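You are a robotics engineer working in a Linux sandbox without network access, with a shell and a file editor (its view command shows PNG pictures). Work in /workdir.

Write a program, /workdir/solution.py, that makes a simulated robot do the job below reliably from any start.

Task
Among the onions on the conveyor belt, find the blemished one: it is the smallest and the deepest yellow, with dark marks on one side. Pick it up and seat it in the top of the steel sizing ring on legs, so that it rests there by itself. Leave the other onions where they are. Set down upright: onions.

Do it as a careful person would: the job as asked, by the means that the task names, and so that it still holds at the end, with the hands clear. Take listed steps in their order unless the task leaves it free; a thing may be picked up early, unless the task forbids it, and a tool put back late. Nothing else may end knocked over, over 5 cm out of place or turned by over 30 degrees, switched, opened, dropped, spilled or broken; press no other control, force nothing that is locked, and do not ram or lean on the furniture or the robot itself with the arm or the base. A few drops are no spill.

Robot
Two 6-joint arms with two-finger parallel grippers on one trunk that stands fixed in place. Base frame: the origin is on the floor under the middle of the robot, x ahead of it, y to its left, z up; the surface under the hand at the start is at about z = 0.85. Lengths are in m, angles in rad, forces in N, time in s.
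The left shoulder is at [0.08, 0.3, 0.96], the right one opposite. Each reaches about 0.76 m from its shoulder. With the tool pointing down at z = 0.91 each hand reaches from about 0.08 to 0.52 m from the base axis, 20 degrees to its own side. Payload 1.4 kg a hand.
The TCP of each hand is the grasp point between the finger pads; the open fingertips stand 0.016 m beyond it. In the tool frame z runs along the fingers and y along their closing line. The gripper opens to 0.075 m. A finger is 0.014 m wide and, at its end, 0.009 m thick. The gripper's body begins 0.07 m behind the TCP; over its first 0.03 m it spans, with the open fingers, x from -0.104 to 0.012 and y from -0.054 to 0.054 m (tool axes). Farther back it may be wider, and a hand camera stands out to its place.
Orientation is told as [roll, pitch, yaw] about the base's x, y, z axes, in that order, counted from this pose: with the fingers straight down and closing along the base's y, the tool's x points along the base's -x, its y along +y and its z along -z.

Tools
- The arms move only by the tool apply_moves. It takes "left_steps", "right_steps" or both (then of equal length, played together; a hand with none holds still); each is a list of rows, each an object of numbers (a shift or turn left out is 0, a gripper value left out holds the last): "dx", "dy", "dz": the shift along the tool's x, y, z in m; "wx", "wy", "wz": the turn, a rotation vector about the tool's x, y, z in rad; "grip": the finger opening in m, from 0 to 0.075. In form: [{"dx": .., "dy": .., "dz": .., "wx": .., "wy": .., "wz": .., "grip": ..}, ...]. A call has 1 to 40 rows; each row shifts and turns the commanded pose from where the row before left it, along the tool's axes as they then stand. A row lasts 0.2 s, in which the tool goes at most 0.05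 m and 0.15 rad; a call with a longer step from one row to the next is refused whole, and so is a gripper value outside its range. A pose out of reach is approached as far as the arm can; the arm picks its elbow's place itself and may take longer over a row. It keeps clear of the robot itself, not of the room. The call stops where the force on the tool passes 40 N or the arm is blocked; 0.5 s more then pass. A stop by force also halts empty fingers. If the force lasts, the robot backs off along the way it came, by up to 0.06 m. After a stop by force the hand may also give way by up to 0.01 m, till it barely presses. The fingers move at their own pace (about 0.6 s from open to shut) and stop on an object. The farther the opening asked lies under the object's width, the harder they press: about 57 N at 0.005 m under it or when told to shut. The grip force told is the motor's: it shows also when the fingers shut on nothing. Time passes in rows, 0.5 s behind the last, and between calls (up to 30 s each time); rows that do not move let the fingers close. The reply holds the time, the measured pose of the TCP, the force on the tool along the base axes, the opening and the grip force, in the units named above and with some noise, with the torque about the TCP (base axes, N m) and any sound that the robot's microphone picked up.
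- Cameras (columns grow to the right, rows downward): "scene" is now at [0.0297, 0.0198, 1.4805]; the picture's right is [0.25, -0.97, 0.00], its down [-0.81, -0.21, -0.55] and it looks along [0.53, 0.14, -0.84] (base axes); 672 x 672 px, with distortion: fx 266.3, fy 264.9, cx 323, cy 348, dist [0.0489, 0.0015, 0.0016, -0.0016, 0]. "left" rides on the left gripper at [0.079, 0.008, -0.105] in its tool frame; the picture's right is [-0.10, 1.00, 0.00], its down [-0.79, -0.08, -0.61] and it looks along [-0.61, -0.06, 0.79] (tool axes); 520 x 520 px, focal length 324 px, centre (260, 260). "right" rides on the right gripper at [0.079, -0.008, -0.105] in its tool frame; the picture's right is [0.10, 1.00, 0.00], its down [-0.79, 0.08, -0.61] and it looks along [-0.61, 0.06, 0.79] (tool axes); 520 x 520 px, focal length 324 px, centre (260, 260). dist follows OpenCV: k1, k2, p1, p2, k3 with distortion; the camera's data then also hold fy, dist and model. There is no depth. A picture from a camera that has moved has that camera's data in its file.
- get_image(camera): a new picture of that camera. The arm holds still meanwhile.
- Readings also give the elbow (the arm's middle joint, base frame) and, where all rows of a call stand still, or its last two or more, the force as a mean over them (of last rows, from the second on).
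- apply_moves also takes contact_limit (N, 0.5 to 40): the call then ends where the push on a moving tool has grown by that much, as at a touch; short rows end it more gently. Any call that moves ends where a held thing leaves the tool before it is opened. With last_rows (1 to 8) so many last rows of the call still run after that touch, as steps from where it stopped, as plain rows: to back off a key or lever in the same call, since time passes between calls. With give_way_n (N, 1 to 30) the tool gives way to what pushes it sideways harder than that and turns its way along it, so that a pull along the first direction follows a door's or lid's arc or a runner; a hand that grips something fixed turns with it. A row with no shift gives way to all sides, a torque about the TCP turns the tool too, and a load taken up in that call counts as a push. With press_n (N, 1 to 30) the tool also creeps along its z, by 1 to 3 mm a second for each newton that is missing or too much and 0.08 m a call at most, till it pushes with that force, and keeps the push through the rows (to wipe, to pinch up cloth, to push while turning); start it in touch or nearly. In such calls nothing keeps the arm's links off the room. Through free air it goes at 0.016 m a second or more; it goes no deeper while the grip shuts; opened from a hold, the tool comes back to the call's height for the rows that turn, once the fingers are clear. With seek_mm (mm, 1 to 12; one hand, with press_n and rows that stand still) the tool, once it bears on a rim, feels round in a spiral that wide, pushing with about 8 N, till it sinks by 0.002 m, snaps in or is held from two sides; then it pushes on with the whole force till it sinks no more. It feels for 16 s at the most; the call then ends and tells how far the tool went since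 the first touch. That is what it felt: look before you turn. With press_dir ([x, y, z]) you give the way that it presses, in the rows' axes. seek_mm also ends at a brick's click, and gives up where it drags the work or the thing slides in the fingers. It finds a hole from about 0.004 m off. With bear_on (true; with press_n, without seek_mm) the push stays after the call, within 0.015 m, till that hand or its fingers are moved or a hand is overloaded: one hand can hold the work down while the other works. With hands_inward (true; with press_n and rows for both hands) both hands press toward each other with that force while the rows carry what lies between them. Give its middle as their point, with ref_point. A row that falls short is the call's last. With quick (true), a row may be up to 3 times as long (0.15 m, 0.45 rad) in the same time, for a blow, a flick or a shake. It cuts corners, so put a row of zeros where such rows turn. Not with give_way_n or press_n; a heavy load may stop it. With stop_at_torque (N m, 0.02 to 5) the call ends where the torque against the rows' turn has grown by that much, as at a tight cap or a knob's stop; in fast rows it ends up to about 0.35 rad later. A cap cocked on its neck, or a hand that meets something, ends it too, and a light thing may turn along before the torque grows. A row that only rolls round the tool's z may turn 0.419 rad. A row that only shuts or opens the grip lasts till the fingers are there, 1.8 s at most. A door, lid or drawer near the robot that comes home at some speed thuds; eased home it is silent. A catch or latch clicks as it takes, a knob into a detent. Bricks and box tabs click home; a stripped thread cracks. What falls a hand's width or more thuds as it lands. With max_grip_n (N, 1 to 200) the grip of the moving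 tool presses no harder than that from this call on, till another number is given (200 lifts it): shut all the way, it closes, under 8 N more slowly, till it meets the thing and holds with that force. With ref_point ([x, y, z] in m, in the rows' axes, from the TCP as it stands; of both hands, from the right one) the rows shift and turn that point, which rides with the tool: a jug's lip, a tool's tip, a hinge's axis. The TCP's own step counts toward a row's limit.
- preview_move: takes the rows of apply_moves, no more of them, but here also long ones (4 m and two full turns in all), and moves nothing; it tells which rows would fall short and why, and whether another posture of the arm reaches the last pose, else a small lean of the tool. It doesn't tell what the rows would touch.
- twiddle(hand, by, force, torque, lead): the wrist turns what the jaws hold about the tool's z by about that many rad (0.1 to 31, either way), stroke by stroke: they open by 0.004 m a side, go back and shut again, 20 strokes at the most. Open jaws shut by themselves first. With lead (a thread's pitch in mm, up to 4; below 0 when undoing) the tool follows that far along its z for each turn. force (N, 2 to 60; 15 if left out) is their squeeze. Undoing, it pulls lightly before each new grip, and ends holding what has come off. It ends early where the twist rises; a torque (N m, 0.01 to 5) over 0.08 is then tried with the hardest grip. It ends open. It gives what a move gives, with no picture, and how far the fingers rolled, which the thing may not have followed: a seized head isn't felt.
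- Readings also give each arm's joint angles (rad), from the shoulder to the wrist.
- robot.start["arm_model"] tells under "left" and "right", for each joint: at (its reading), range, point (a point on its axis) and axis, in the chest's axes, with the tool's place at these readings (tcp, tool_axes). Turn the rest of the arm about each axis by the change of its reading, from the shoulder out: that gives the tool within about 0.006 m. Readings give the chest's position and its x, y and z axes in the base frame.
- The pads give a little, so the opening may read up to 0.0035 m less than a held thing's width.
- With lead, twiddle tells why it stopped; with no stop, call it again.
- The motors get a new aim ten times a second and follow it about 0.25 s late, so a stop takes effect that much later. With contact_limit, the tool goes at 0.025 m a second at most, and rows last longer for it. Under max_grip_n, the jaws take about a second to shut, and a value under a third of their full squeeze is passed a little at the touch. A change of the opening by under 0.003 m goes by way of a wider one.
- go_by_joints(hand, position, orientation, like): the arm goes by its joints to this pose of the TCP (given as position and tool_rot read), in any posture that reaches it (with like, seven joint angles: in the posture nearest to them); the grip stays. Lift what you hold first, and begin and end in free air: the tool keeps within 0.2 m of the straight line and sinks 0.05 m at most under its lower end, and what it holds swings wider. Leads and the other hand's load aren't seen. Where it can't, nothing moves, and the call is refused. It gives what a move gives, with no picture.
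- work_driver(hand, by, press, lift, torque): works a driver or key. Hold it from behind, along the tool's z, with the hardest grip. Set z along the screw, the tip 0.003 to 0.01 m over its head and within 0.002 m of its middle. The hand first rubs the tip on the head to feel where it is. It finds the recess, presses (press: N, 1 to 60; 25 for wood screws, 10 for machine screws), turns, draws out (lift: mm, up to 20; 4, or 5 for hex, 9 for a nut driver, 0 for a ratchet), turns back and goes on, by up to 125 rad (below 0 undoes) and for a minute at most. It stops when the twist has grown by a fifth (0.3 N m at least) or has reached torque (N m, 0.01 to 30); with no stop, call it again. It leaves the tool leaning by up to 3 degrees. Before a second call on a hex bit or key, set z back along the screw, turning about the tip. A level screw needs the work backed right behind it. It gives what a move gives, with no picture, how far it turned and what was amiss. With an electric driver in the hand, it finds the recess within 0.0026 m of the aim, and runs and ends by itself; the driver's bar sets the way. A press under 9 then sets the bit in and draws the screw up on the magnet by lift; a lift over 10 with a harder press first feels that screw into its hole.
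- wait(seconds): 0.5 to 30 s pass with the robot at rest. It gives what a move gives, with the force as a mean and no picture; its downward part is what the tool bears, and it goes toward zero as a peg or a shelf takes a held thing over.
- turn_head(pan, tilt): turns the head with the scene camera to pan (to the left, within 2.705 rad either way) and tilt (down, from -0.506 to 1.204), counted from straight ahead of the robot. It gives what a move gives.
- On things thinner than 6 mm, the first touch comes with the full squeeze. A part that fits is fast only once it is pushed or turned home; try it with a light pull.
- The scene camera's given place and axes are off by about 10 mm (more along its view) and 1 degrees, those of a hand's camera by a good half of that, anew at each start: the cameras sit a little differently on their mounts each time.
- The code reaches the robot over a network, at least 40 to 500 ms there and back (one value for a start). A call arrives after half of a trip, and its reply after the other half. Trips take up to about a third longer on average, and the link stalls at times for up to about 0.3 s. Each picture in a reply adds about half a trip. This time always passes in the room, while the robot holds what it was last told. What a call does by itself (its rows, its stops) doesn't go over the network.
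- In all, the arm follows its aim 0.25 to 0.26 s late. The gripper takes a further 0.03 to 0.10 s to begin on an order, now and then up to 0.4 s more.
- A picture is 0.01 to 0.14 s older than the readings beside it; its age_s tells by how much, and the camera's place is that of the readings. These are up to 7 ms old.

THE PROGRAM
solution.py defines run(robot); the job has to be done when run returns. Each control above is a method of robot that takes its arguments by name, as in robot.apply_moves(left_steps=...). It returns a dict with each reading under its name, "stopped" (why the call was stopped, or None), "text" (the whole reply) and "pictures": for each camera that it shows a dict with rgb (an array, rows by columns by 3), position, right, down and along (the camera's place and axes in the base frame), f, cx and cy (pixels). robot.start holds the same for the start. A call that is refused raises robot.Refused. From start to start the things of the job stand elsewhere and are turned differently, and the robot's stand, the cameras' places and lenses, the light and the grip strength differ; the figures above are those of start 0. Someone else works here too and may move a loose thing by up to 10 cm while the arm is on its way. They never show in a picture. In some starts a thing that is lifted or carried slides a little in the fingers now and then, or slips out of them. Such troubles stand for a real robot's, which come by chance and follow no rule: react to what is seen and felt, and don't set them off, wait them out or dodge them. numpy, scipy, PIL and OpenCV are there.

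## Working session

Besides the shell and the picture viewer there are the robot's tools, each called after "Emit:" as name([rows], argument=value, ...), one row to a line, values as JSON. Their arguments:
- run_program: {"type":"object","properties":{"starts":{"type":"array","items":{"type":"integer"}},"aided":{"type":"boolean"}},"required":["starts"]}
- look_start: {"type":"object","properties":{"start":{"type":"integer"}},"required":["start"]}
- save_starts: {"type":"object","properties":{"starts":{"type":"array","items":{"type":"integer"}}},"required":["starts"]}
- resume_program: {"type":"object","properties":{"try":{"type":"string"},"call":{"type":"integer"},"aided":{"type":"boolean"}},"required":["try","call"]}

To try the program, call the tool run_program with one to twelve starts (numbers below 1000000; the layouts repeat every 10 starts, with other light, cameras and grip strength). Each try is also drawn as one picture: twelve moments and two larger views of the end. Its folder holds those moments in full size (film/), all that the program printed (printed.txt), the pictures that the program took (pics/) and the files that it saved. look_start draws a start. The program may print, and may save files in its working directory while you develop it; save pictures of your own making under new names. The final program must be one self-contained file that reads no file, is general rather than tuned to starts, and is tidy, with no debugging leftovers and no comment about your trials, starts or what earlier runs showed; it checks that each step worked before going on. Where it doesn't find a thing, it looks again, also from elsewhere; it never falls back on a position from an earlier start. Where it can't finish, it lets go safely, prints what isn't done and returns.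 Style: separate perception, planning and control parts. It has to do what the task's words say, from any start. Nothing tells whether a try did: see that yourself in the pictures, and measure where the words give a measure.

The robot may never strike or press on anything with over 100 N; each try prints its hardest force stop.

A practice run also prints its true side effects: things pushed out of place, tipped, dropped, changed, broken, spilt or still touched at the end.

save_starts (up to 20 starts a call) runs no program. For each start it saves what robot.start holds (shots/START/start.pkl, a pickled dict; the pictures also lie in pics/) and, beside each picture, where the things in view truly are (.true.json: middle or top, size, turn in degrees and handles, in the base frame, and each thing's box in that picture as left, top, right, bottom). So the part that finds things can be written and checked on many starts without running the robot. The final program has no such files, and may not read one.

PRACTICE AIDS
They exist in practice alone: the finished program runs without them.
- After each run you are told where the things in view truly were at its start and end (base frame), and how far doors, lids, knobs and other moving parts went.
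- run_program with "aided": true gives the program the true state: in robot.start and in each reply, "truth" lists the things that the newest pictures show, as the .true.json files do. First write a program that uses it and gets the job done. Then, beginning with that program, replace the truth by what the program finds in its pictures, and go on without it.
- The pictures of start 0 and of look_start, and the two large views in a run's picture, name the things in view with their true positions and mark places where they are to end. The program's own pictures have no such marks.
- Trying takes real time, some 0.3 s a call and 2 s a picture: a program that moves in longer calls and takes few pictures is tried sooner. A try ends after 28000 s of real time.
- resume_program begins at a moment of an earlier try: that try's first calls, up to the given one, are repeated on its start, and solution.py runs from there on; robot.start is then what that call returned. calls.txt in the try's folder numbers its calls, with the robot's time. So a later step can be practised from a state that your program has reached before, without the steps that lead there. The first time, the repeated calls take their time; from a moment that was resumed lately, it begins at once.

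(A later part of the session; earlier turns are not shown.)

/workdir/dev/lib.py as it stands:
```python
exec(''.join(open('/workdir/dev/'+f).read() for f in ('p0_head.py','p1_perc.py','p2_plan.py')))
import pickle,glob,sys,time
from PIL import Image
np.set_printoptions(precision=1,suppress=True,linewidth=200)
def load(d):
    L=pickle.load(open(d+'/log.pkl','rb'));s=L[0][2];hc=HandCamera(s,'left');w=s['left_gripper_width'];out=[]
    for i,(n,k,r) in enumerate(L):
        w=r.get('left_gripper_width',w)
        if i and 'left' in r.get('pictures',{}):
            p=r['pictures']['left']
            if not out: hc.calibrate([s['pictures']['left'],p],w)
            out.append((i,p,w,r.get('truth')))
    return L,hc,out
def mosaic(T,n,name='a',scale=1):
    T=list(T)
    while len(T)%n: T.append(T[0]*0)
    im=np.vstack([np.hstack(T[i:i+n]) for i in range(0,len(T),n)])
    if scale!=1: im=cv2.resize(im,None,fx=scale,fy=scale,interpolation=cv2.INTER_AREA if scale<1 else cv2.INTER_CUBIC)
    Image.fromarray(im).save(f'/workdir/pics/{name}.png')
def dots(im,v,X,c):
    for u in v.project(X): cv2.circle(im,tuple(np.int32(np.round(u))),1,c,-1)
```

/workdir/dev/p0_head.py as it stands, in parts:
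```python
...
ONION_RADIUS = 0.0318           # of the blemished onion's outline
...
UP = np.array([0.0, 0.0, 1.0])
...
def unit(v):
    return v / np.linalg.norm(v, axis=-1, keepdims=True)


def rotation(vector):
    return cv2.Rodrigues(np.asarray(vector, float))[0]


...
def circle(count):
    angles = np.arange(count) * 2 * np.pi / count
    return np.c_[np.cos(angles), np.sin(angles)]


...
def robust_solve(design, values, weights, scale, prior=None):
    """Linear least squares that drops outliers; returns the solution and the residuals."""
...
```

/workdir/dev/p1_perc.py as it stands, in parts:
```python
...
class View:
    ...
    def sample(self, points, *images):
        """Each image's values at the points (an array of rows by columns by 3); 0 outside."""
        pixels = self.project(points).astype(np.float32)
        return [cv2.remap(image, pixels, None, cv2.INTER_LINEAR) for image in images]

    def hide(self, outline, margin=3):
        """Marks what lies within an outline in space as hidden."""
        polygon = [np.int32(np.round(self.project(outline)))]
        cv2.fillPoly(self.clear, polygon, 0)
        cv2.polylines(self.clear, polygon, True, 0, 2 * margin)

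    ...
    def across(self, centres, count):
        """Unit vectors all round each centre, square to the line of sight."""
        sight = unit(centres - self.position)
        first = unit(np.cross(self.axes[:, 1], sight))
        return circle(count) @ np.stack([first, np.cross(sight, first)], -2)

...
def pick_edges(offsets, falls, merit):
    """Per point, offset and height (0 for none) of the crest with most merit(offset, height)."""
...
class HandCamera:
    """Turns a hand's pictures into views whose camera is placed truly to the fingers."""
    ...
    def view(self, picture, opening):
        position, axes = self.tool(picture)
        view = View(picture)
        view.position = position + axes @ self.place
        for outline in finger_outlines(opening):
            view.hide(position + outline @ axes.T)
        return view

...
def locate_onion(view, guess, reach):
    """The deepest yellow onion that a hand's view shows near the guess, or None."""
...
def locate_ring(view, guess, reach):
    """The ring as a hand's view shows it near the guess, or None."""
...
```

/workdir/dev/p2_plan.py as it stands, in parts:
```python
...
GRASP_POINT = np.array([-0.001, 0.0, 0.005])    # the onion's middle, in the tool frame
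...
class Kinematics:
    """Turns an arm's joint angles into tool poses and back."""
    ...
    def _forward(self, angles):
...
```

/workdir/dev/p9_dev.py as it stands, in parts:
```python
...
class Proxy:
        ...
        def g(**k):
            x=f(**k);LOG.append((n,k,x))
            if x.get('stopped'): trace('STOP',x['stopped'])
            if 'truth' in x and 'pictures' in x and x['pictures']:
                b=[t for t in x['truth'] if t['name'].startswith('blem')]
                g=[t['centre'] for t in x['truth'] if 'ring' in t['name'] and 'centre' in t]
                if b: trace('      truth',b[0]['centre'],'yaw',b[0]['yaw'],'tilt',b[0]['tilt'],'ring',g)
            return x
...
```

View /workdir/runs/010_start19/film.png

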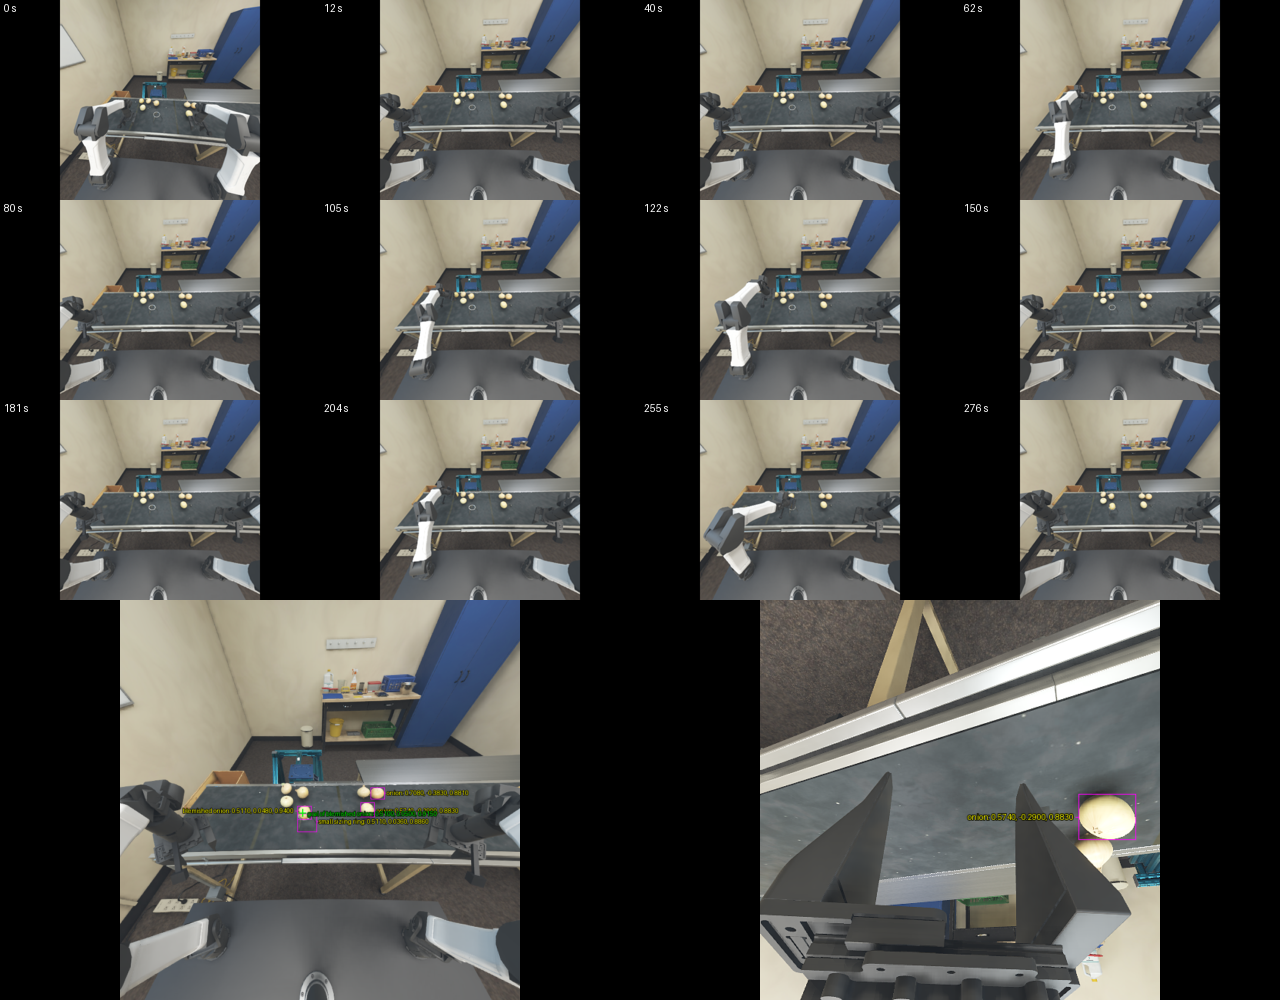

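```bash
cd /workdir/dev; for s in 14 18 12 10; do echo == $s; awk '/\] ring/{f=1} f' ../runs/010_start$s/trace.txt | cut -c1-150 | tail -n +5; done
python3 - <<'E'
exec(open('lib.py').read())
s=pickle.load(open('/workdir/shots/0/start.pkl','rb'));K=Kinematics(s,'left');print(np.array(s['arm_model']['left']['range']),K.points*1e3)
for e in (0,.1,.2,.3,.4,.55,.7,.9,1.2):
    q=K.rest.copy();q[2]=e;q[3]=0
    tcp,tool,J=K._forward(q); 
    turn=rotation(K.axes[2]*(e-K.rest[2])); w=K.points[2]+turn@(K.points[3]-K.points[2])
    print(e,round(np.linalg.norm(w-K.points[1])*1e3,1))
E
```

```text
== 14
[27] ring [0.5615 0.0518 0.9205] [ 0.7 -1.6] 0.875 gap [-2.6  0.5 53.5]
[28]    bring err [-0.   0.9 -3.4] rot [3.3 9.6 2.3]
[29]       truth [0.562, 0.047, 0.959] yaw 106.000 tilt 1 ring [[0.561, 0.036, 0.886]]
[29] held [2.  0.9 2.5] 0.064 0.878
[29] ring [0.5625 0.0535 0.9202] [ 0.9 -1.4] 0.830 gap [-0.3 -1.  39.6]
[29]    miss [ 0.3  1.  -6.6]
[30]    miss [0.258  0.388  0.7194]
[31]       truth [0.562, 0.047, 0.952] yaw 102.000 tilt 4 ring [[0.561, 0.036, 0.886]]
[31] held [2.6 0.9 1.9] 0.064 0.903
[31]    miss [ 0.5  0.1 -7.5]
[32]    miss [ 0.6  0.9 -3.7]
[33]    miss [-0.5 -0.1 -2.7]
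[34]       truth [0.564, 0.047, 0.947] yaw 102.000 tilt 4 ring [[0.561, 0.036, 0.886]]
[35]    down [ 3.1 -1.3  8.2]
[36]    down [ 6.3 -2.9  6.2]
[37]    down [ 9.  -4.9  5.9]
[38]       truth [0.573, 0.042, 0.944] yaw 102.000 tilt 4 ring [[0.566, 0.033, 0.89]]
[40]    bring err [ -4.8   1.6 -15.8] rot [17.3 33.9 -3. ]
[41]       truth [0.557, 0.051, 0.939] yaw 98.000 tilt 18 ring [[0.56, 0.036, 0.886]]
[41] onion [0.5581 0.0547 0.9394] [29.8  1.  20.9] 0.328 0.897
[41] final [-4.4  1.1  1.2]
[42]    bring err [0.4 1.2 1.7] rot [ 5.6  2.2 -3.9]
[45]       truth [0.557, 0.051, 0.939] yaw 98.000 tilt 18 ring []
== 18
[26] ring [ 0.5105 -0.0004  0.9235] [-0.   0.1] 0.901 gap [-1.9  0.7 55.3]
[27]    bring err [ 0.2  1.5 -2.5] rot [-2.5  1.6  3. ]
[28]       truth [0.511, -0.002, 0.961] yaw 96.000 tilt 3 ring [[0.511, -0.014, 0.886]]
[28] held [1.5 0.3 6.9] 0.064 0.956
[28] ring [0.5113 0.0011 0.9236] [-0.  0.] 0.835 gap [-0.2 -0.7 40.8]
[28]    miss [ 0.2  0.7 -7.8]
[29]    miss [ 0.7  0.8 -3. ]
[30]       truth [0.51, -0.002, 0.958] yaw 96.000 tilt 3 ring [[0.511, -0.014, 0.886]]
[30] held [1.6 0.5 6.7] 0.064 0.942
[30]    miss [  0.5   0.7 -11.6]
[31]    miss [ 0.7  0.1 -1.7]
[32]       truth [0.51, -0.002, 0.948] yaw 96.000 tilt 3 ring [[0.511, -0.014, 0.886]]
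[33]    down [-0.1 -0.1  4.3]
[34]    down [ 0.7 -1.6  4.2]
[35]    down [ 2.2 -2.1  4.4]
[36]       truth [0.513, -0.004, 0.944] yaw 96.000 tilt 3 ring [[0.512, -0.015, 0.887]]
[38]    bring err [ 2.1 -1.  -3.8] rot [3.4 2.6 3.3]
[39]       truth [0.508, 0.0, 0.939] yaw 98.000 tilt 19 ring [[0.511, -0.014, 0.886]]
[39] onion [0.5085 0.0006 0.9415] [32.8 -0.  31.5] 0.277 0.891
[39] final [-2.7 -0.5 -0.1]
[42]       truth [0.508, 0.0, 0.939] yaw 98.000 tilt 19 ring []
== 12
[30] ring [ 0.5095 -0.0528  0.9271] [-0.7  0.3] 0.844 gap [-1.4  0.6 58.7]
[31]    bring err [1.4 0.1 3.4] rot [-6.7 -7.8  3.1]
[32]       truth [0.512, -0.053, 0.968] yaw -74.000 tilt 1 ring [[0.511, -0.064, 0.886]]
[32] held [-0.1  1.2  2.8] 0.064 0.951
[32] ring [ 0.5099 -0.0516  0.9264] [-0.8  0.3] 0.818 gap [ 0.2 -0.5 47. ]
[32]    miss [ -0.2   0.5 -14. ]
[33]    miss [-0.2  1.  -5.4]
[34]    miss [ 1.5 -0.5 -0.8]
[35]       truth [0.511, -0.052, 0.955] yaw -74.000 tilt 2 ring [[0.511, -0.064, 0.886]]
[35] held [-0.8  0.9  3.3] 0.064 0.994
[35]    miss [ 0.8  0.6 -8.7]
[36]    miss [ 0.8838 -0.021   0.5355]
[37]       truth [0.511, -0.052, 0.945] yaw -74.000 tilt 2 ring [[0.511, -0.064, 0.886]]
[38]    down [-0.2  0.   4.5]
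[39]    down [ 0.  -0.6  4.2]
[40]    down [ 0.9 -1.4  3.9]
[41]       truth [0.513, -0.053, 0.944] yaw -74.000 tilt 2 ring [[0.512, -0.065, 0.887]]
[43]    bring err [ 3.2 -0.5  1.8] rot [-0.4 -8.5  7.1]
[44]       truth [0.511, -0.05, 0.939] yaw -76.000 tilt 10 ring [[0.511, -0.064, 0.886]]
[44] onion [ 0.5089 -0.049   0.9459] [35.9  1.2 28.4] 0.366 0.925
[44] final [-1.1  2.6  1.5]
[47]       truth [0.511, -0.05, 0.939] yaw -76.000 tilt 10 ring [[0.511, -0.064, 0.886]]
== 10
[48] ring [ 0.5067 -0.004   0.928 ] [-0.8  0.8] 0.890 gap [ 3.9 -0.4 59.1]
[49]    bring err [ 1.4  0.2 -0.2] rot [ 0.1 -2.5 -1.5]
[50]       truth [0.511, -0.004, 0.964] yaw 122.000 tilt 3 ring [[0.511, -0.014, 0.886]]
[50] held [-11.6   0.3   1. ] 0.061 0.915
[50] ring [ 0.5079 -0.0023  0.9277] [-0.6  0.9] 0.840 gap [-0.1 -2.  43.5]
[50]    miss [  0.1   2.  -10.5]
[51]    miss [ 0.8  1.2 -5.5]
[52]    miss [-1.3  0.7 -0.6]
[53]       truth [0.512, -0.004, 0.955] yaw 122.000 tilt 5 ring [[0.511, -0.014, 0.886]]
[53] held [-12.    0.1   1.3] 0.061 0.935
[53]    miss [-1.5  1.9 -9.3]
[54]    miss [-1.   0.1 -2.9]
[55]    miss [-0.6  0.5 -1.2]
[56]       truth [0.511, -0.002, 0.948] yaw 122.000 tilt 5 ring [[0.511, -0.014, 0.886]]
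[57]    down [ 0.7 -0.6  4.9]
[58]    down [ 0.8 -1.   4.2]
[59]    down [ 1.6 -1.7  4.3]
[60]       truth [0.512, -0.003, 0.945] yaw 122.000 tilt 6 ring [[0.511, -0.014, 0.887]]
[62]    bring err [-2.8  0.8 -6.6] rot [7.1 3.8 3.2]
[63]       truth [0.508, -0.001, 0.939] yaw 120.000 tilt 3 ring [[0.511, -0.014, 0.886]]
[63] onion [ 0.505  -0.0039  0.9467] [16.7 -0.9 34.1] 0.354 0.902
[63] final [-3.  -1.6  0.9]
[66]       truth [0.508, -0.001, 0.939] yaw 120.000 tilt 3 ring []
[[-2.6  3. ]
 [-1.5  2.1]
 [ 0.   0. ]
 [ 0.   3.1]
 [-1.5  1.5]
 [ 0.   3.1]
 [-2.1  2.1]] [[  59.9  300.1  919. ]
 [  79.9  300.   959.9]
 [ 198.3  299.5 1195.9]
 [ 440.6  298.5 1125.7]
 [ 480.3  298.4 1051.8]
 [ 440.9  298.3 1016.4]]
0 512.6
0.1 515.0
0.2 516.2
0.3 516.1
0.4 514.7
0.55 510.1
0.7 502.7
0.9 488.5
1.2 458.0
```

```bash
cd /workdir/dev; cat > t_gap.py <<'E'
exec(open('lib.py').read())
import os
def collect(pats):
    D=[]
    for d in sorted(sum((glob.glob('/workdir/runs/%s_*'%p) for p in pats),[])):
        if not os.path.exists(d+'/log.pkl'): continue
        L,hc,out=load(d)
        for i,p,w,tr in out:
            if w>0.07 or not tr: continue
            b=[t for t in tr if t['name'].startswith('blem')]; g=[t for t in tr if 'top' in t]
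            if not b or not g: continue
            ring0=np.array(g[0]['top']);ring0[2]=.921
            c=np.array(b[0]['centre'])-rotation([0,0,np.radians(b[0]['yaw'])])@[.0003,.0018,0]
            if np.linalg.norm(c[:2]-ring0[:2])>0.03 or c[2]<0.957: continue
            D.append((d.split('/')[-1],i,hc,p,w,c,ring0,b[0]['yaw'],b[0]['tilt']))
    return D
if __name__=='__main__':
    D=collect(['006','007','010']);pickle.dump([(d,i,(hc.turn,hc.given_place,hc.place),p,w,c,r,y,t) for d,i,hc,p,w,c,r,y,t in D],open('gap.pkl','wb'))
    R=[]
    for d,i,hc,p,w,c,ring0,yaw,tl in D:
        v=hc.view(p,w); pos,ax=hc.tool(p)
        o=locate_onion(v,pos+ax@GRASP_POINT,0.018)
        v.hide(o.centre + 1.06 * ONION_RADIUS * v.across(o.centre, 32))
        r=locate_ring(v,ring0+o.centre-c,0.012)
        if r is None: continue
        gap=-rotation(np.cross(r.normal,UP))@(r.centre-o.centre); e=gap-(c-ring0)
        h=np.arctan2(ax[1,2],ax[0,2]);e=rotation([0,0,-h])@e*1e3
        R.append(((yaw-np.degrees(h))%360,d,i,np.degrees(np.arccos(-ax[2,2])),w*1e3,gap[2]*1e3,e,o.support,r.support))
    for r in sorted(R,key=lambda r:(round(r[0]/8),r[1])): print('%4.0f %s %d tilt %2.0f w %.1f gap %2.0f err %s %.2f %.2f'%r)
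E
python3 t_gap.py
```

```text
   6 007_start1 28 tilt 38 w 61.9 gap 62 err [-1.5  1.7  0.5] 0.90 0.93
   5 007_start1 31 tilt 40 w 61.9 gap 59 err [-1.   2.3 -0.3] 0.93 0.91
   5 007_start1 33 tilt 40 w 61.9 gap 44 err [-1.4  1.6  0.6] 0.91 0.86
   5 010_start11 24 tilt 37 w 62.4 gap 54 err [-2.3  1.9  0.2] 0.87 0.92
   4 010_start11 26 tilt 40 w 62.4 gap 64 err [-1.4  1.9 -0.1] 0.96 0.89
   5 010_start11 28 tilt 40 w 62.4 gap 44 err [-1.3  2.6  0.1] 0.98 0.89
  83 010_start17 25 tilt 45 w 63.9 gap 58 err [-3.7 -0.7  0. ] 0.98 0.88
  83 010_start17 27 tilt 48 w 63.9 gap 56 err [-3.4 -0.4  0.5] 1.00 0.84
  83 010_start17 29 tilt 49 w 63.9 gap 49 err [-2.9 -0.7  0.8] 0.99 0.83
 129 010_start18 24 tilt 41 w 63.8 gap 74 err [-3.8 -0.4  0.8] 0.92 0.93
 128 010_start18 26 tilt 41 w 63.8 gap 55 err [-4.3 -0.3  0.3] 0.96 0.91
 129 010_start18 28 tilt 42 w 63.8 gap 41 err [-3.2 -0.4  0.8] 0.96 0.82
 129 010_start18 30 tilt 42 w 63.8 gap 37 err [-2.6 -0.3  0.2] 0.93 0.84
 135 006_start8 26 tilt 41 w 64.1 gap 63 err [-3.  -0.1  0.9] 0.91 0.91
 135 006_start8 28 tilt 40 w 64.1 gap 41 err [-3.6  0.2  0.6] 0.89 0.82
 134 007_start4 25 tilt 43 w 64.6 gap 75 err [-2.9 -0.7 -0.1] 0.95 0.97
 134 007_start4 27 tilt 43 w 64.6 gap 58 err [-2.8 -1.4 -0.4] 0.90 0.89
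 134 007_start4 31 tilt 44 w 64.6 gap 44 err [-2.  -0.7  0.1] 0.89 0.86
 133 010_start14 25 tilt 41 w 64.4 gap 77 err [-4.4  0.8  1.6] 0.93 0.88
 133 010_start14 27 tilt 41 w 64.4 gap 53 err [-5.1 -0.   1.5] 0.89 0.87
 133 010_start14 29 tilt 41 w 64.4 gap 40 err [-4.4 -0.2  1.6] 0.85 0.82
 155 010_start10 46 tilt 41 w 60.8 gap 46 err [-4.6  1.1  0.6] 0.93 0.85
 156 010_start10 48 tilt 42 w 60.8 gap 59 err [-3.3 -0.1  0. ] 0.99 0.89
 156 010_start10 50 tilt 42 w 60.8 gap 43 err [-3.  -0.6  0.5] 0.94 0.84
 219 006_start9 36 tilt 54 w 60.4 gap 51 err [ 2.3 -0.8 -0.7] 0.93 0.82
 216 007_start9 28 tilt 57 w 60.5 gap 56 err [ 0.9 -0.5 -0.9] 0.88 0.82
 216 007_start9 30 tilt 59 w 60.5 gap 56 err [ 2.  -0.8 -0.7] 0.92 0.80
 219 007_start9 32 tilt 59 w 60.5 gap 44 err [ 1.8 -1.  -1.3] 0.90 0.72
 221 006_start9 34 tilt 53 w 61.2 gap 45 err [ 3.2 -0.1 -1.3] 0.88 0.70
 242 010_start19 101 tilt 57 w 62.0 gap 63 err [ 1.3 -0.8 -1.9] 0.92 0.81
 243 010_start19 103 tilt 57 w 62.0 gap 49 err [ 2.4 -1.1 -1.3] 0.93 0.82
 268 007_start6 30 tilt 47 w 62.8 gap 58 err [-1.3  0.1  0.3] 1.00 0.92
 268 007_start6 32 tilt 50 w 62.8 gap 61 err [-1.  -0.   0.1] 0.97 0.95
 268 007_start6 34 tilt 50 w 62.8 gap 42 err [-1.1 -0.1 -0.5] 0.97 0.79
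 269 010_start16 28 tilt 47 w 64.5 gap 58 err [-0.5 -0.  -0.8] 0.96 0.87
 269 010_start16 30 tilt 50 w 64.5 gap 60 err [-0.2  0.5 -0.4] 0.95 0.84
 269 010_start16 32 tilt 50 w 64.5 gap 44 err [-0.4 -0.3 -0.8] 0.96 0.77
 324 010_start12 28 tilt 45 w 63.8 gap 55 err [-0.6  2.3  0.1] 0.98 0.88
 323 010_start12 30 tilt 48 w 63.8 gap 59 err [-0.9  1.7 -0.3] 1.00 0.84
 323 010_start12 32 tilt 49 w 63.8 gap 47 err [-0.9  2.   0.1] 0.95 0.80
 348 010_start15 26 tilt 32 w 62.8 gap 58 err [-1.4  1.8  0.6] 0.98 0.92
 353 006_start3 28 tilt 45 w 62.2 gap 55 err [-1.1  2.   0.5] 0.98 0.81
 353 006_start3 30 tilt 47 w 62.2 gap 55 err [-0.8  1.9 -0.3] 0.97 0.83
 353 010_start13 25 tilt 37 w 62.2 gap 66 err [-1.5  2.1  0.7] 0.93 0.93
 353 010_start13 27 tilt 40 w 62.2 gap 59 err [-1.3  2.4  0.3] 0.96 0.90
 352 010_start13 29 tilt 40 w 62.2 gap 44 err [-1.1  2.5  0.4] 0.98 0.82
 349 010_start15 24 tilt 30 w 62.8 gap 64 err [-1.4  2.7  1.2] 0.99 0.92
 348 010_start15 28 tilt 32 w 62.8 gap 43 err [-2.5  1.5  0.5] 0.96 0.93
```

```bash
cd /workdir/dev; cat > t_gap2.py <<'E'
exec(open('lib.py').read())
D=pickle.load(open('gap.pkl','rb'));out=[];T=[];seen=set()
for d,i,(a,b,c_),p,w,c,ring0,yaw,tl in D:
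    hc=HandCamera.__new__(HandCamera);hc.turn,hc.given_place,hc.place=a,b,c_
    v=hc.view(p,w); pos,ax=hc.tool(p)
    o=locate_onion(v,pos+ax@GRASP_POINT,0.018)
    v2=hc.view(p,w);v2.hide(o.centre + 1.06 * ONION_RADIUS * v.across(o.centre, 32))
    r=locate_ring(v2,ring0+o.centre-c,0.012)
    if r is None or r.support<.8: continue
    true=r.centre+rotation(np.cross(r.normal,UP)).T@(c-ring0)
    h=np.arctan2(ax[1,2],ax[0,2]);rel=(yaw-np.degrees(h))%360
    out.append((rel,d,i,hc,p,w,true,o.centre,h))
out.sort(key=lambda x:x[0]);pickle.dump([(x[0],x[1],x[2],(x[3].turn,x[3].given_place,x[3].place))+x[4:] for x in out],open('gap2.pkl','wb'))
for rel,d,i,hc,p,w,true,oc,h in out:
    if d in seen: continue
    seen.add(d);v=hc.view(p,w)
    s=unit(true-v.position);right=unit(np.cross(s,UP));up=np.cross(right,s)
    g=np.arange(-.045,.045,.0003);P=true+g[None,:,None]*right-g[:,None,None]*up
    im=v.sample(P,np.asarray(p['rgb']))[0].copy()
    rr=.0318/np.sqrt(1-(.0318/np.linalg.norm(true-v.position))**2)
    for a in np.arange(0,360,6): cv2.circle(im,(int(round(150+rr/.0003*np.cos(np.radians(a)))),int(round(150+rr/.0003*np.sin(np.radians(a))))),1,(255,0,0),-1)
    cv2.putText(im,'%d %s el%d'%(rel,d[4:],np.degrees(-np.arcsin(s[2]))),(5,20),0,.6,(0,255,0),2);T.append(im)
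mosaic(T,5)
E
python3 t_gap2.py
```

```text
(no output)
```

View /workdir/pics/a.png

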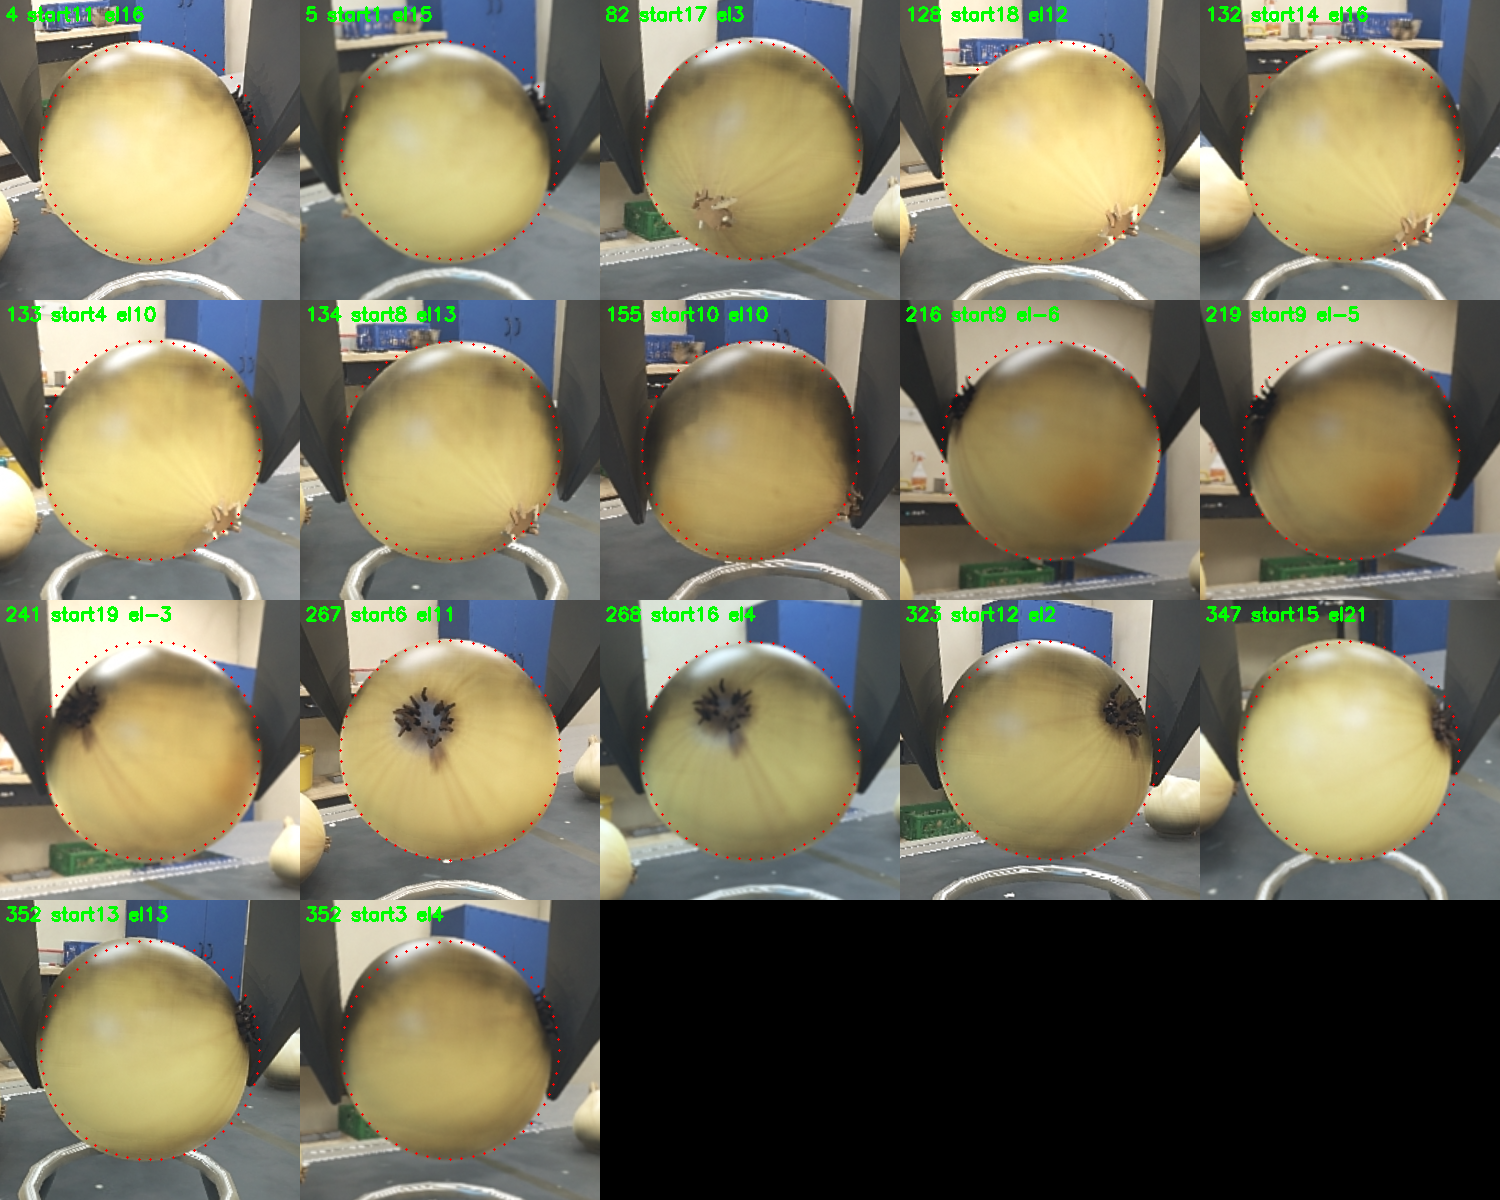

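```bash
cd /workdir/dev; cat > t_gap3.py <<'E'
exec(open('lib.py').read())
D=pickle.load(open('gap2.pkl','rb'));rows=[]
def harm(view,centre,N):
    count=120
    s=unit(centre-view.position);right=unit(np.cross(s,UP));up=np.cross(right,s)
    a=np.arange(count)*2*np.pi/count
    outward=np.cos(a)[:,None]*right+np.sin(a)[:,None]*up
    rng=np.linalg.norm(centre-view.position);R=ONION_RADIUS/np.sqrt(1-(ONION_RADIUS/rng)**2)
    design=np.array([np.ones(count)]+[f(k*a) for k in range(1,N+1) for f in(np.cos,np.sin)]).T
    offsets,falls,seen=view.falls(view.tone,centre+R*outward,outward,0.008)
    falls=cv2.morphologyEx(falls,cv2.MORPH_TOPHAT,np.ones((1,13)))
    fit=np.zeros(count)
    for tol in (.002,.0012,.0008):
        found,heights=pick_edges(offsets,falls,lambda o,h:h*np.exp(-((o-fit[:,None])/tol)**2/3))
        w=heights**2/(heights**2+4)*(np.abs(found-fit)<2.5*tol)
        sol,res=robust_solve(design,found,w,tol,prior=[1e-6]*3+[.3]*(2*N-2))
        fit=design@sol
    return sol*1e3,fit*1e3,rng,right,up,s
for rel,d,i,(a,b,c_),p,w,true,oc,h in D:
    hc=HandCamera.__new__(HandCamera);hc.turn,hc.given_place,hc.place=a,b,c_
    v=hc.view(p,w)
    sol,fit,rng,right,up,s=harm(v,oc,3)
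    e=(oc-true)*1e3
    rows.append(np.r_[rel,e@s,e@right,e@up,sol,w*1e3,fit[30]+fit[90],fit[0]+fit[60]])
    print('%3d %s'%(rel,d),'err(range,right,up)',rows[-1][1:4],'harm',sol,'w %.1f'%(w*1e3),'dH %.1f dW %.1f'%tuple(rows[-1][-2:]))
R=np.array(rows)
for name,cols in (('none',[]),('a0',[4]),('a0,c2',[4,7]),('a0,c2,s2',[4,7,8]),('dH',[12]),('all',[4,5,6,7,8,9,10])):
    A=np.c_[np.ones(len(R)),R[:,cols]]
    for k in (1,2):
        x=np.linalg.lstsq(A,R[:,k],rcond=None)[0];r=R[:,k]-A@x
        print(name,k,np.round(x,2),'rms %.2f max %.1f'%(r.std(),np.abs(r).max()))
E
python3 t_gap3.py
```

```text
  4 010_start11 err(range,right,up) [-1.4 -1.8 -0.7] harm [-0.3 -0.   0.  -0.6 -0.9 -0.  -0.1] w 62.4 dH 0.6 dW -1.8
  5 010_start11 err(range,right,up) [-1.4 -2.5 -0.6] harm [-0.3  0.   0.  -0.6 -0.9  0.  -0.2] w 62.4 dH 0.5 dW -1.7
  5 010_start11 err(range,right,up) [-2.3 -1.7 -0.9] harm [-0.3 -0.2 -0.  -0.5 -1.  -0.  -0.1] w 62.4 dH 0.3 dW -1.6
  5 007_start1 err(range,right,up) [-0.9 -2.3 -0.7] harm [-0.2 -0.4  0.1 -0.5 -0.9 -0.1 -0.1] w 61.9 dH 0.6 dW -1.4
  5 007_start1 err(range,right,up) [-1.5 -1.6  0.1] harm [-0.2 -0.1 -0.  -0.6 -0.9 -0.  -0.2] w 61.9 dH 0.7 dW -1.7
  5 007_start1 err(range,right,up) [-1.6 -1.7 -0.1] harm [-0.4 -0.3 -0.1 -0.6 -0.9  0.  -0.2] w 61.9 dH 0.5 dW -2.1
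 82 010_start17 err(range,right,up) [-3.4  0.5  0.3] harm [-0.  -0.1  0.  -0.2  0.1  0.  -0.4] w 63.9 dH 0.4 dW -0.5
 82 010_start17 err(range,right,up) [-2.9  0.8  0.7] harm [-0.  -0.1 -0.  -0.2  0.1  0.  -0.4] w 63.9 dH 0.4 dW -0.4
 82 010_start17 err(range,right,up) [-3.6  0.8 -0.4] harm [-0.1 -0.1 -0.  -0.2  0.  -0.  -0.3] w 63.9 dH 0.3 dW -0.6
128 010_start18 err(range,right,up) [-4.2  0.6 -0.6] harm [-0.1  0.3 -0.  -0.1  1.  -0.1 -0.1] w 63.8 dH 0.0 dW -0.5
128 010_start18 err(range,right,up) [-3.3  0.6  0.2] harm [-0.   0.4 -0.  -0.   1.  -0.  -0.2] w 63.8 dH -0.0 dW -0.0
129 010_start18 err(range,right,up) [-2.5  0.4 -0.3] harm [-0.   0.5 -0.1 -0.   1.  -0.1 -0.2] w 63.8 dH -0.0 dW -0.1
129 010_start18 err(range,right,up) [-3.8  0.7 -0. ] harm [-0.   0.3 -0.1 -0.   1.  -0.1 -0.2] w 63.8 dH -0.0 dW -0.2
132 010_start14 err(range,right,up) [-5.3  0.   0.1] harm [-0.5  0.8 -0.3 -0.3  1.  -0.1 -0.4] w 64.4 dH -0.5 dW -1.6
132 010_start14 err(range,right,up) [-4.7 -0.8  0.4] harm [-0.5  1.  -0.6  0.   1.  -0.1 -0.1] w 64.4 dH -1.1 dW -1.0
133 010_start14 err(range,right,up) [-4.6  0.2  0.4] harm [-0.5  0.9 -0.5 -0.   1.  -0.  -0.3] w 64.4 dH -1.0 dW -1.0
133 007_start4 err(range,right,up) [-2.   0.9 -0.2] harm [ 0.1 -0.5  0.3  0.   1.1 -0.3 -0.2] w 64.6 dH 0.2 dW 0.3
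133 007_start4 err(range,right,up) [-2.6  1.5 -0.9] harm [ 0.1 -0.1  0.1 -0.   1.2 -0.3 -0.2] w 64.6 dH 0.2 dW 0.2
134 007_start4 err(range,right,up) [-2.7  0.9 -0.6] harm [ 0.  -0.1  0.   0.   1.2 -0.3 -0.2] w 64.6 dH -0.1 dW 0.1
134 006_start8 err(range,right,up) [-3.7 -0.  -0.2] harm [-0.2  0.5 -0.2  0.   1.2 -0.2 -0.1] w 64.1 dH -0.4 dW -0.3
134 006_start8 err(range,right,up) [-3.1  0.2  0.2] harm [-0.1  0.3 -0.2  0.   1.1 -0.2 -0.2] w 64.1 dH -0.3 dW -0.1
155 010_start10 err(range,right,up) [-4.7 -0.8 -0.2] harm [-0.5  0.6 -0.3 -0.3  1.1 -0.1 -0.3] w 60.8 dH -0.4 dW -1.5
156 010_start10 err(range,right,up) [-3.2  0.3 -0.6] harm [-0.2  0.3 -0.2 -0.3  1.   0.  -0.3] w 60.8 dH 0.1 dW -1.0
156 010_start10 err(range,right,up) [-3.   0.7 -0. ] harm [-0.3 -0.  -0.  -0.3  1.  -0.  -0.3] w 60.8 dH 0.1 dW -1.2
216 007_start9 err(range,right,up) [ 2.   0.6 -0.9] harm [-0.2  0.2  0.  -0.3  0.5  0.2 -0.2] w 60.5 dH 0.3 dW -1.0
216 007_start9 err(range,right,up) [ 0.9  0.4 -0.9] harm [-0.1  0.3 -0.  -0.5  0.6  0.3  0.3] w 60.5 dH 0.7 dW -1.2
219 006_start9 err(range,right,up) [ 2.3  0.6 -0.9] harm [-0.2  0.3  0.  -0.3  0.4  0.3 -0.2] w 60.4 dH 0.2 dW -0.8
241 010_start19 err(range,right,up) [ 1.3  0.6 -1.9] harm [ 0.1  0.4 -0.3 -0.3  0.3  0.6  0.2] w 62.0 dH 0.6 dW -0.4
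242 010_start19 err(range,right,up) [ 2.4  0.9 -1.4] harm [-0.   0.3  0.1  0.4  0.1  0.6 -0.2] w 62.0 dH -0.8 dW 0.8
267 007_start6 err(range,right,up) [-1.   0.1 -0.1] harm [-0.  -0.1  0.1 -0.1 -0.2 -0.1 -0.4] w 62.8 dH 0.2 dW -0.2
267 007_start6 err(range,right,up) [-1.4 -0.   0. ] harm [-0.1 -0.2  0.1 -0.1 -0.3 -0.1 -0.4] w 62.8 dH 0.1 dW -0.3
268 010_start16 err(range,right,up) [-0.5  0.1 -0.9] harm [ 0.1 -0.3  0.   0.  -0.1 -0.3 -0.5] w 64.5 dH 0.2 dW 0.3
268 010_start16 err(range,right,up) [-0.2 -0.5 -0.4] harm [ 0.1 -0.1  0.1  0.1  0.  -0.1 -0.6] w 64.5 dH 0.0 dW 0.4
323 010_start12 err(range,right,up) [-1.  -1.9  0.1] harm [-0.3 -1.2 -0.4 -1.4 -0.8 -0.8  0.3] w 63.8 dH 2.2 dW -3.5
323 010_start12 err(range,right,up) [-1.  -1.7 -0.4] harm [-0.1  0.2  0.  -0.2 -0.7  0.2 -0.3] w 63.8 dH 0.3 dW -0.5
323 010_start12 err(range,right,up) [-0.7 -2.3  0.1] harm [ 0.   0.2  0.  -0.2 -0.7  0.2 -0.3] w 63.8 dH 0.4 dW -0.3
347 010_start15 err(range,right,up) [-1.6 -1.7 -0.1] harm [-0.2 -0.1 -0.1 -0.7 -0.6  0.2 -0.1] w 62.8 dH 0.9 dW -1.9
348 010_start15 err(range,right,up) [-2.6 -1.4 -0.5] harm [-0.3 -0.1 -0.1 -0.7 -0.6  0.2 -0.1] w 62.8 dH 0.8 dW -1.9
348 010_start15 err(range,right,up) [-1.9 -2.6  0.3] harm [-0.2 -0.1 -0.  -0.7 -0.6  0.2 -0.1] w 62.8 dH 1.0 dW -1.8
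352 010_start13 err(range,right,up) [-1.3 -2.4  0.2] harm [-0.2  0.1  0.1 -0.7 -0.7  0.2 -0.1] w 62.2 dH 1.1 dW -1.8
352 010_start13 err(range,right,up) [-1.8 -2.   0.3] harm [-0.3  0.2 -0.  -0.8 -0.7  0.2 -0.2] w 62.2 dH 1.0 dW -2.4
352 006_start3 err(range,right,up) [-1.3 -1.9  0.5] harm [-0.3  0.1  0.  -0.7 -0.8  0.  -0.3] w 62.2 dH 1.0 dW -2.0
353 006_start3 err(range,right,up) [-0.9 -1.8 -0.3] harm [-0.2  0.1  0.1 -0.8 -0.8  0.1 -0.3] w 62.2 dH 1.0 dW -2.0
353 010_start13 err(range,right,up) [-1.5 -2.3  0.1] harm [-0.2  0.3  0.1 -0.7 -0.7  0.2 -0.1] w 62.2 dH 1.0 dW -1.9
none 1 [-1.9] rms 1.80 max 4.3
none 2 [-0.5] rms 1.24 max 2.1
a0 1 [-1.2  3.8] rms 1.68 max 4.1
a0 2 [0.  3.3] rms 1.10 max 2.4
a0,c2 1 [-1.6  5.9 -2.1] rms 1.55 max 4.9
a0,c2 2 [0.4 1.  2.4] rms 0.85 max 2.2
a0,c2,s2 1 [-1.1  4.8 -0.3 -1. ] rms 1.44 max 4.4
a0,c2,s2 2 [-0.2  2.2  0.3  1.1] rms 0.58 max 1.3
dH 1 [-2.2  1.1] rms 1.68 max 5.5
dH 2 [-0.2 -1.1] rms 1.03 max 2.0
all 1 [-0.5  1.8 -1.7  0.9  1.1 -0.6  4.   2.7] rms 1.17 max 3.5
all 2 [-0.4  0.8 -1.6 -0.8  0.7  1.5  1.9 -0.8] rms 0.50 max 1.4
```

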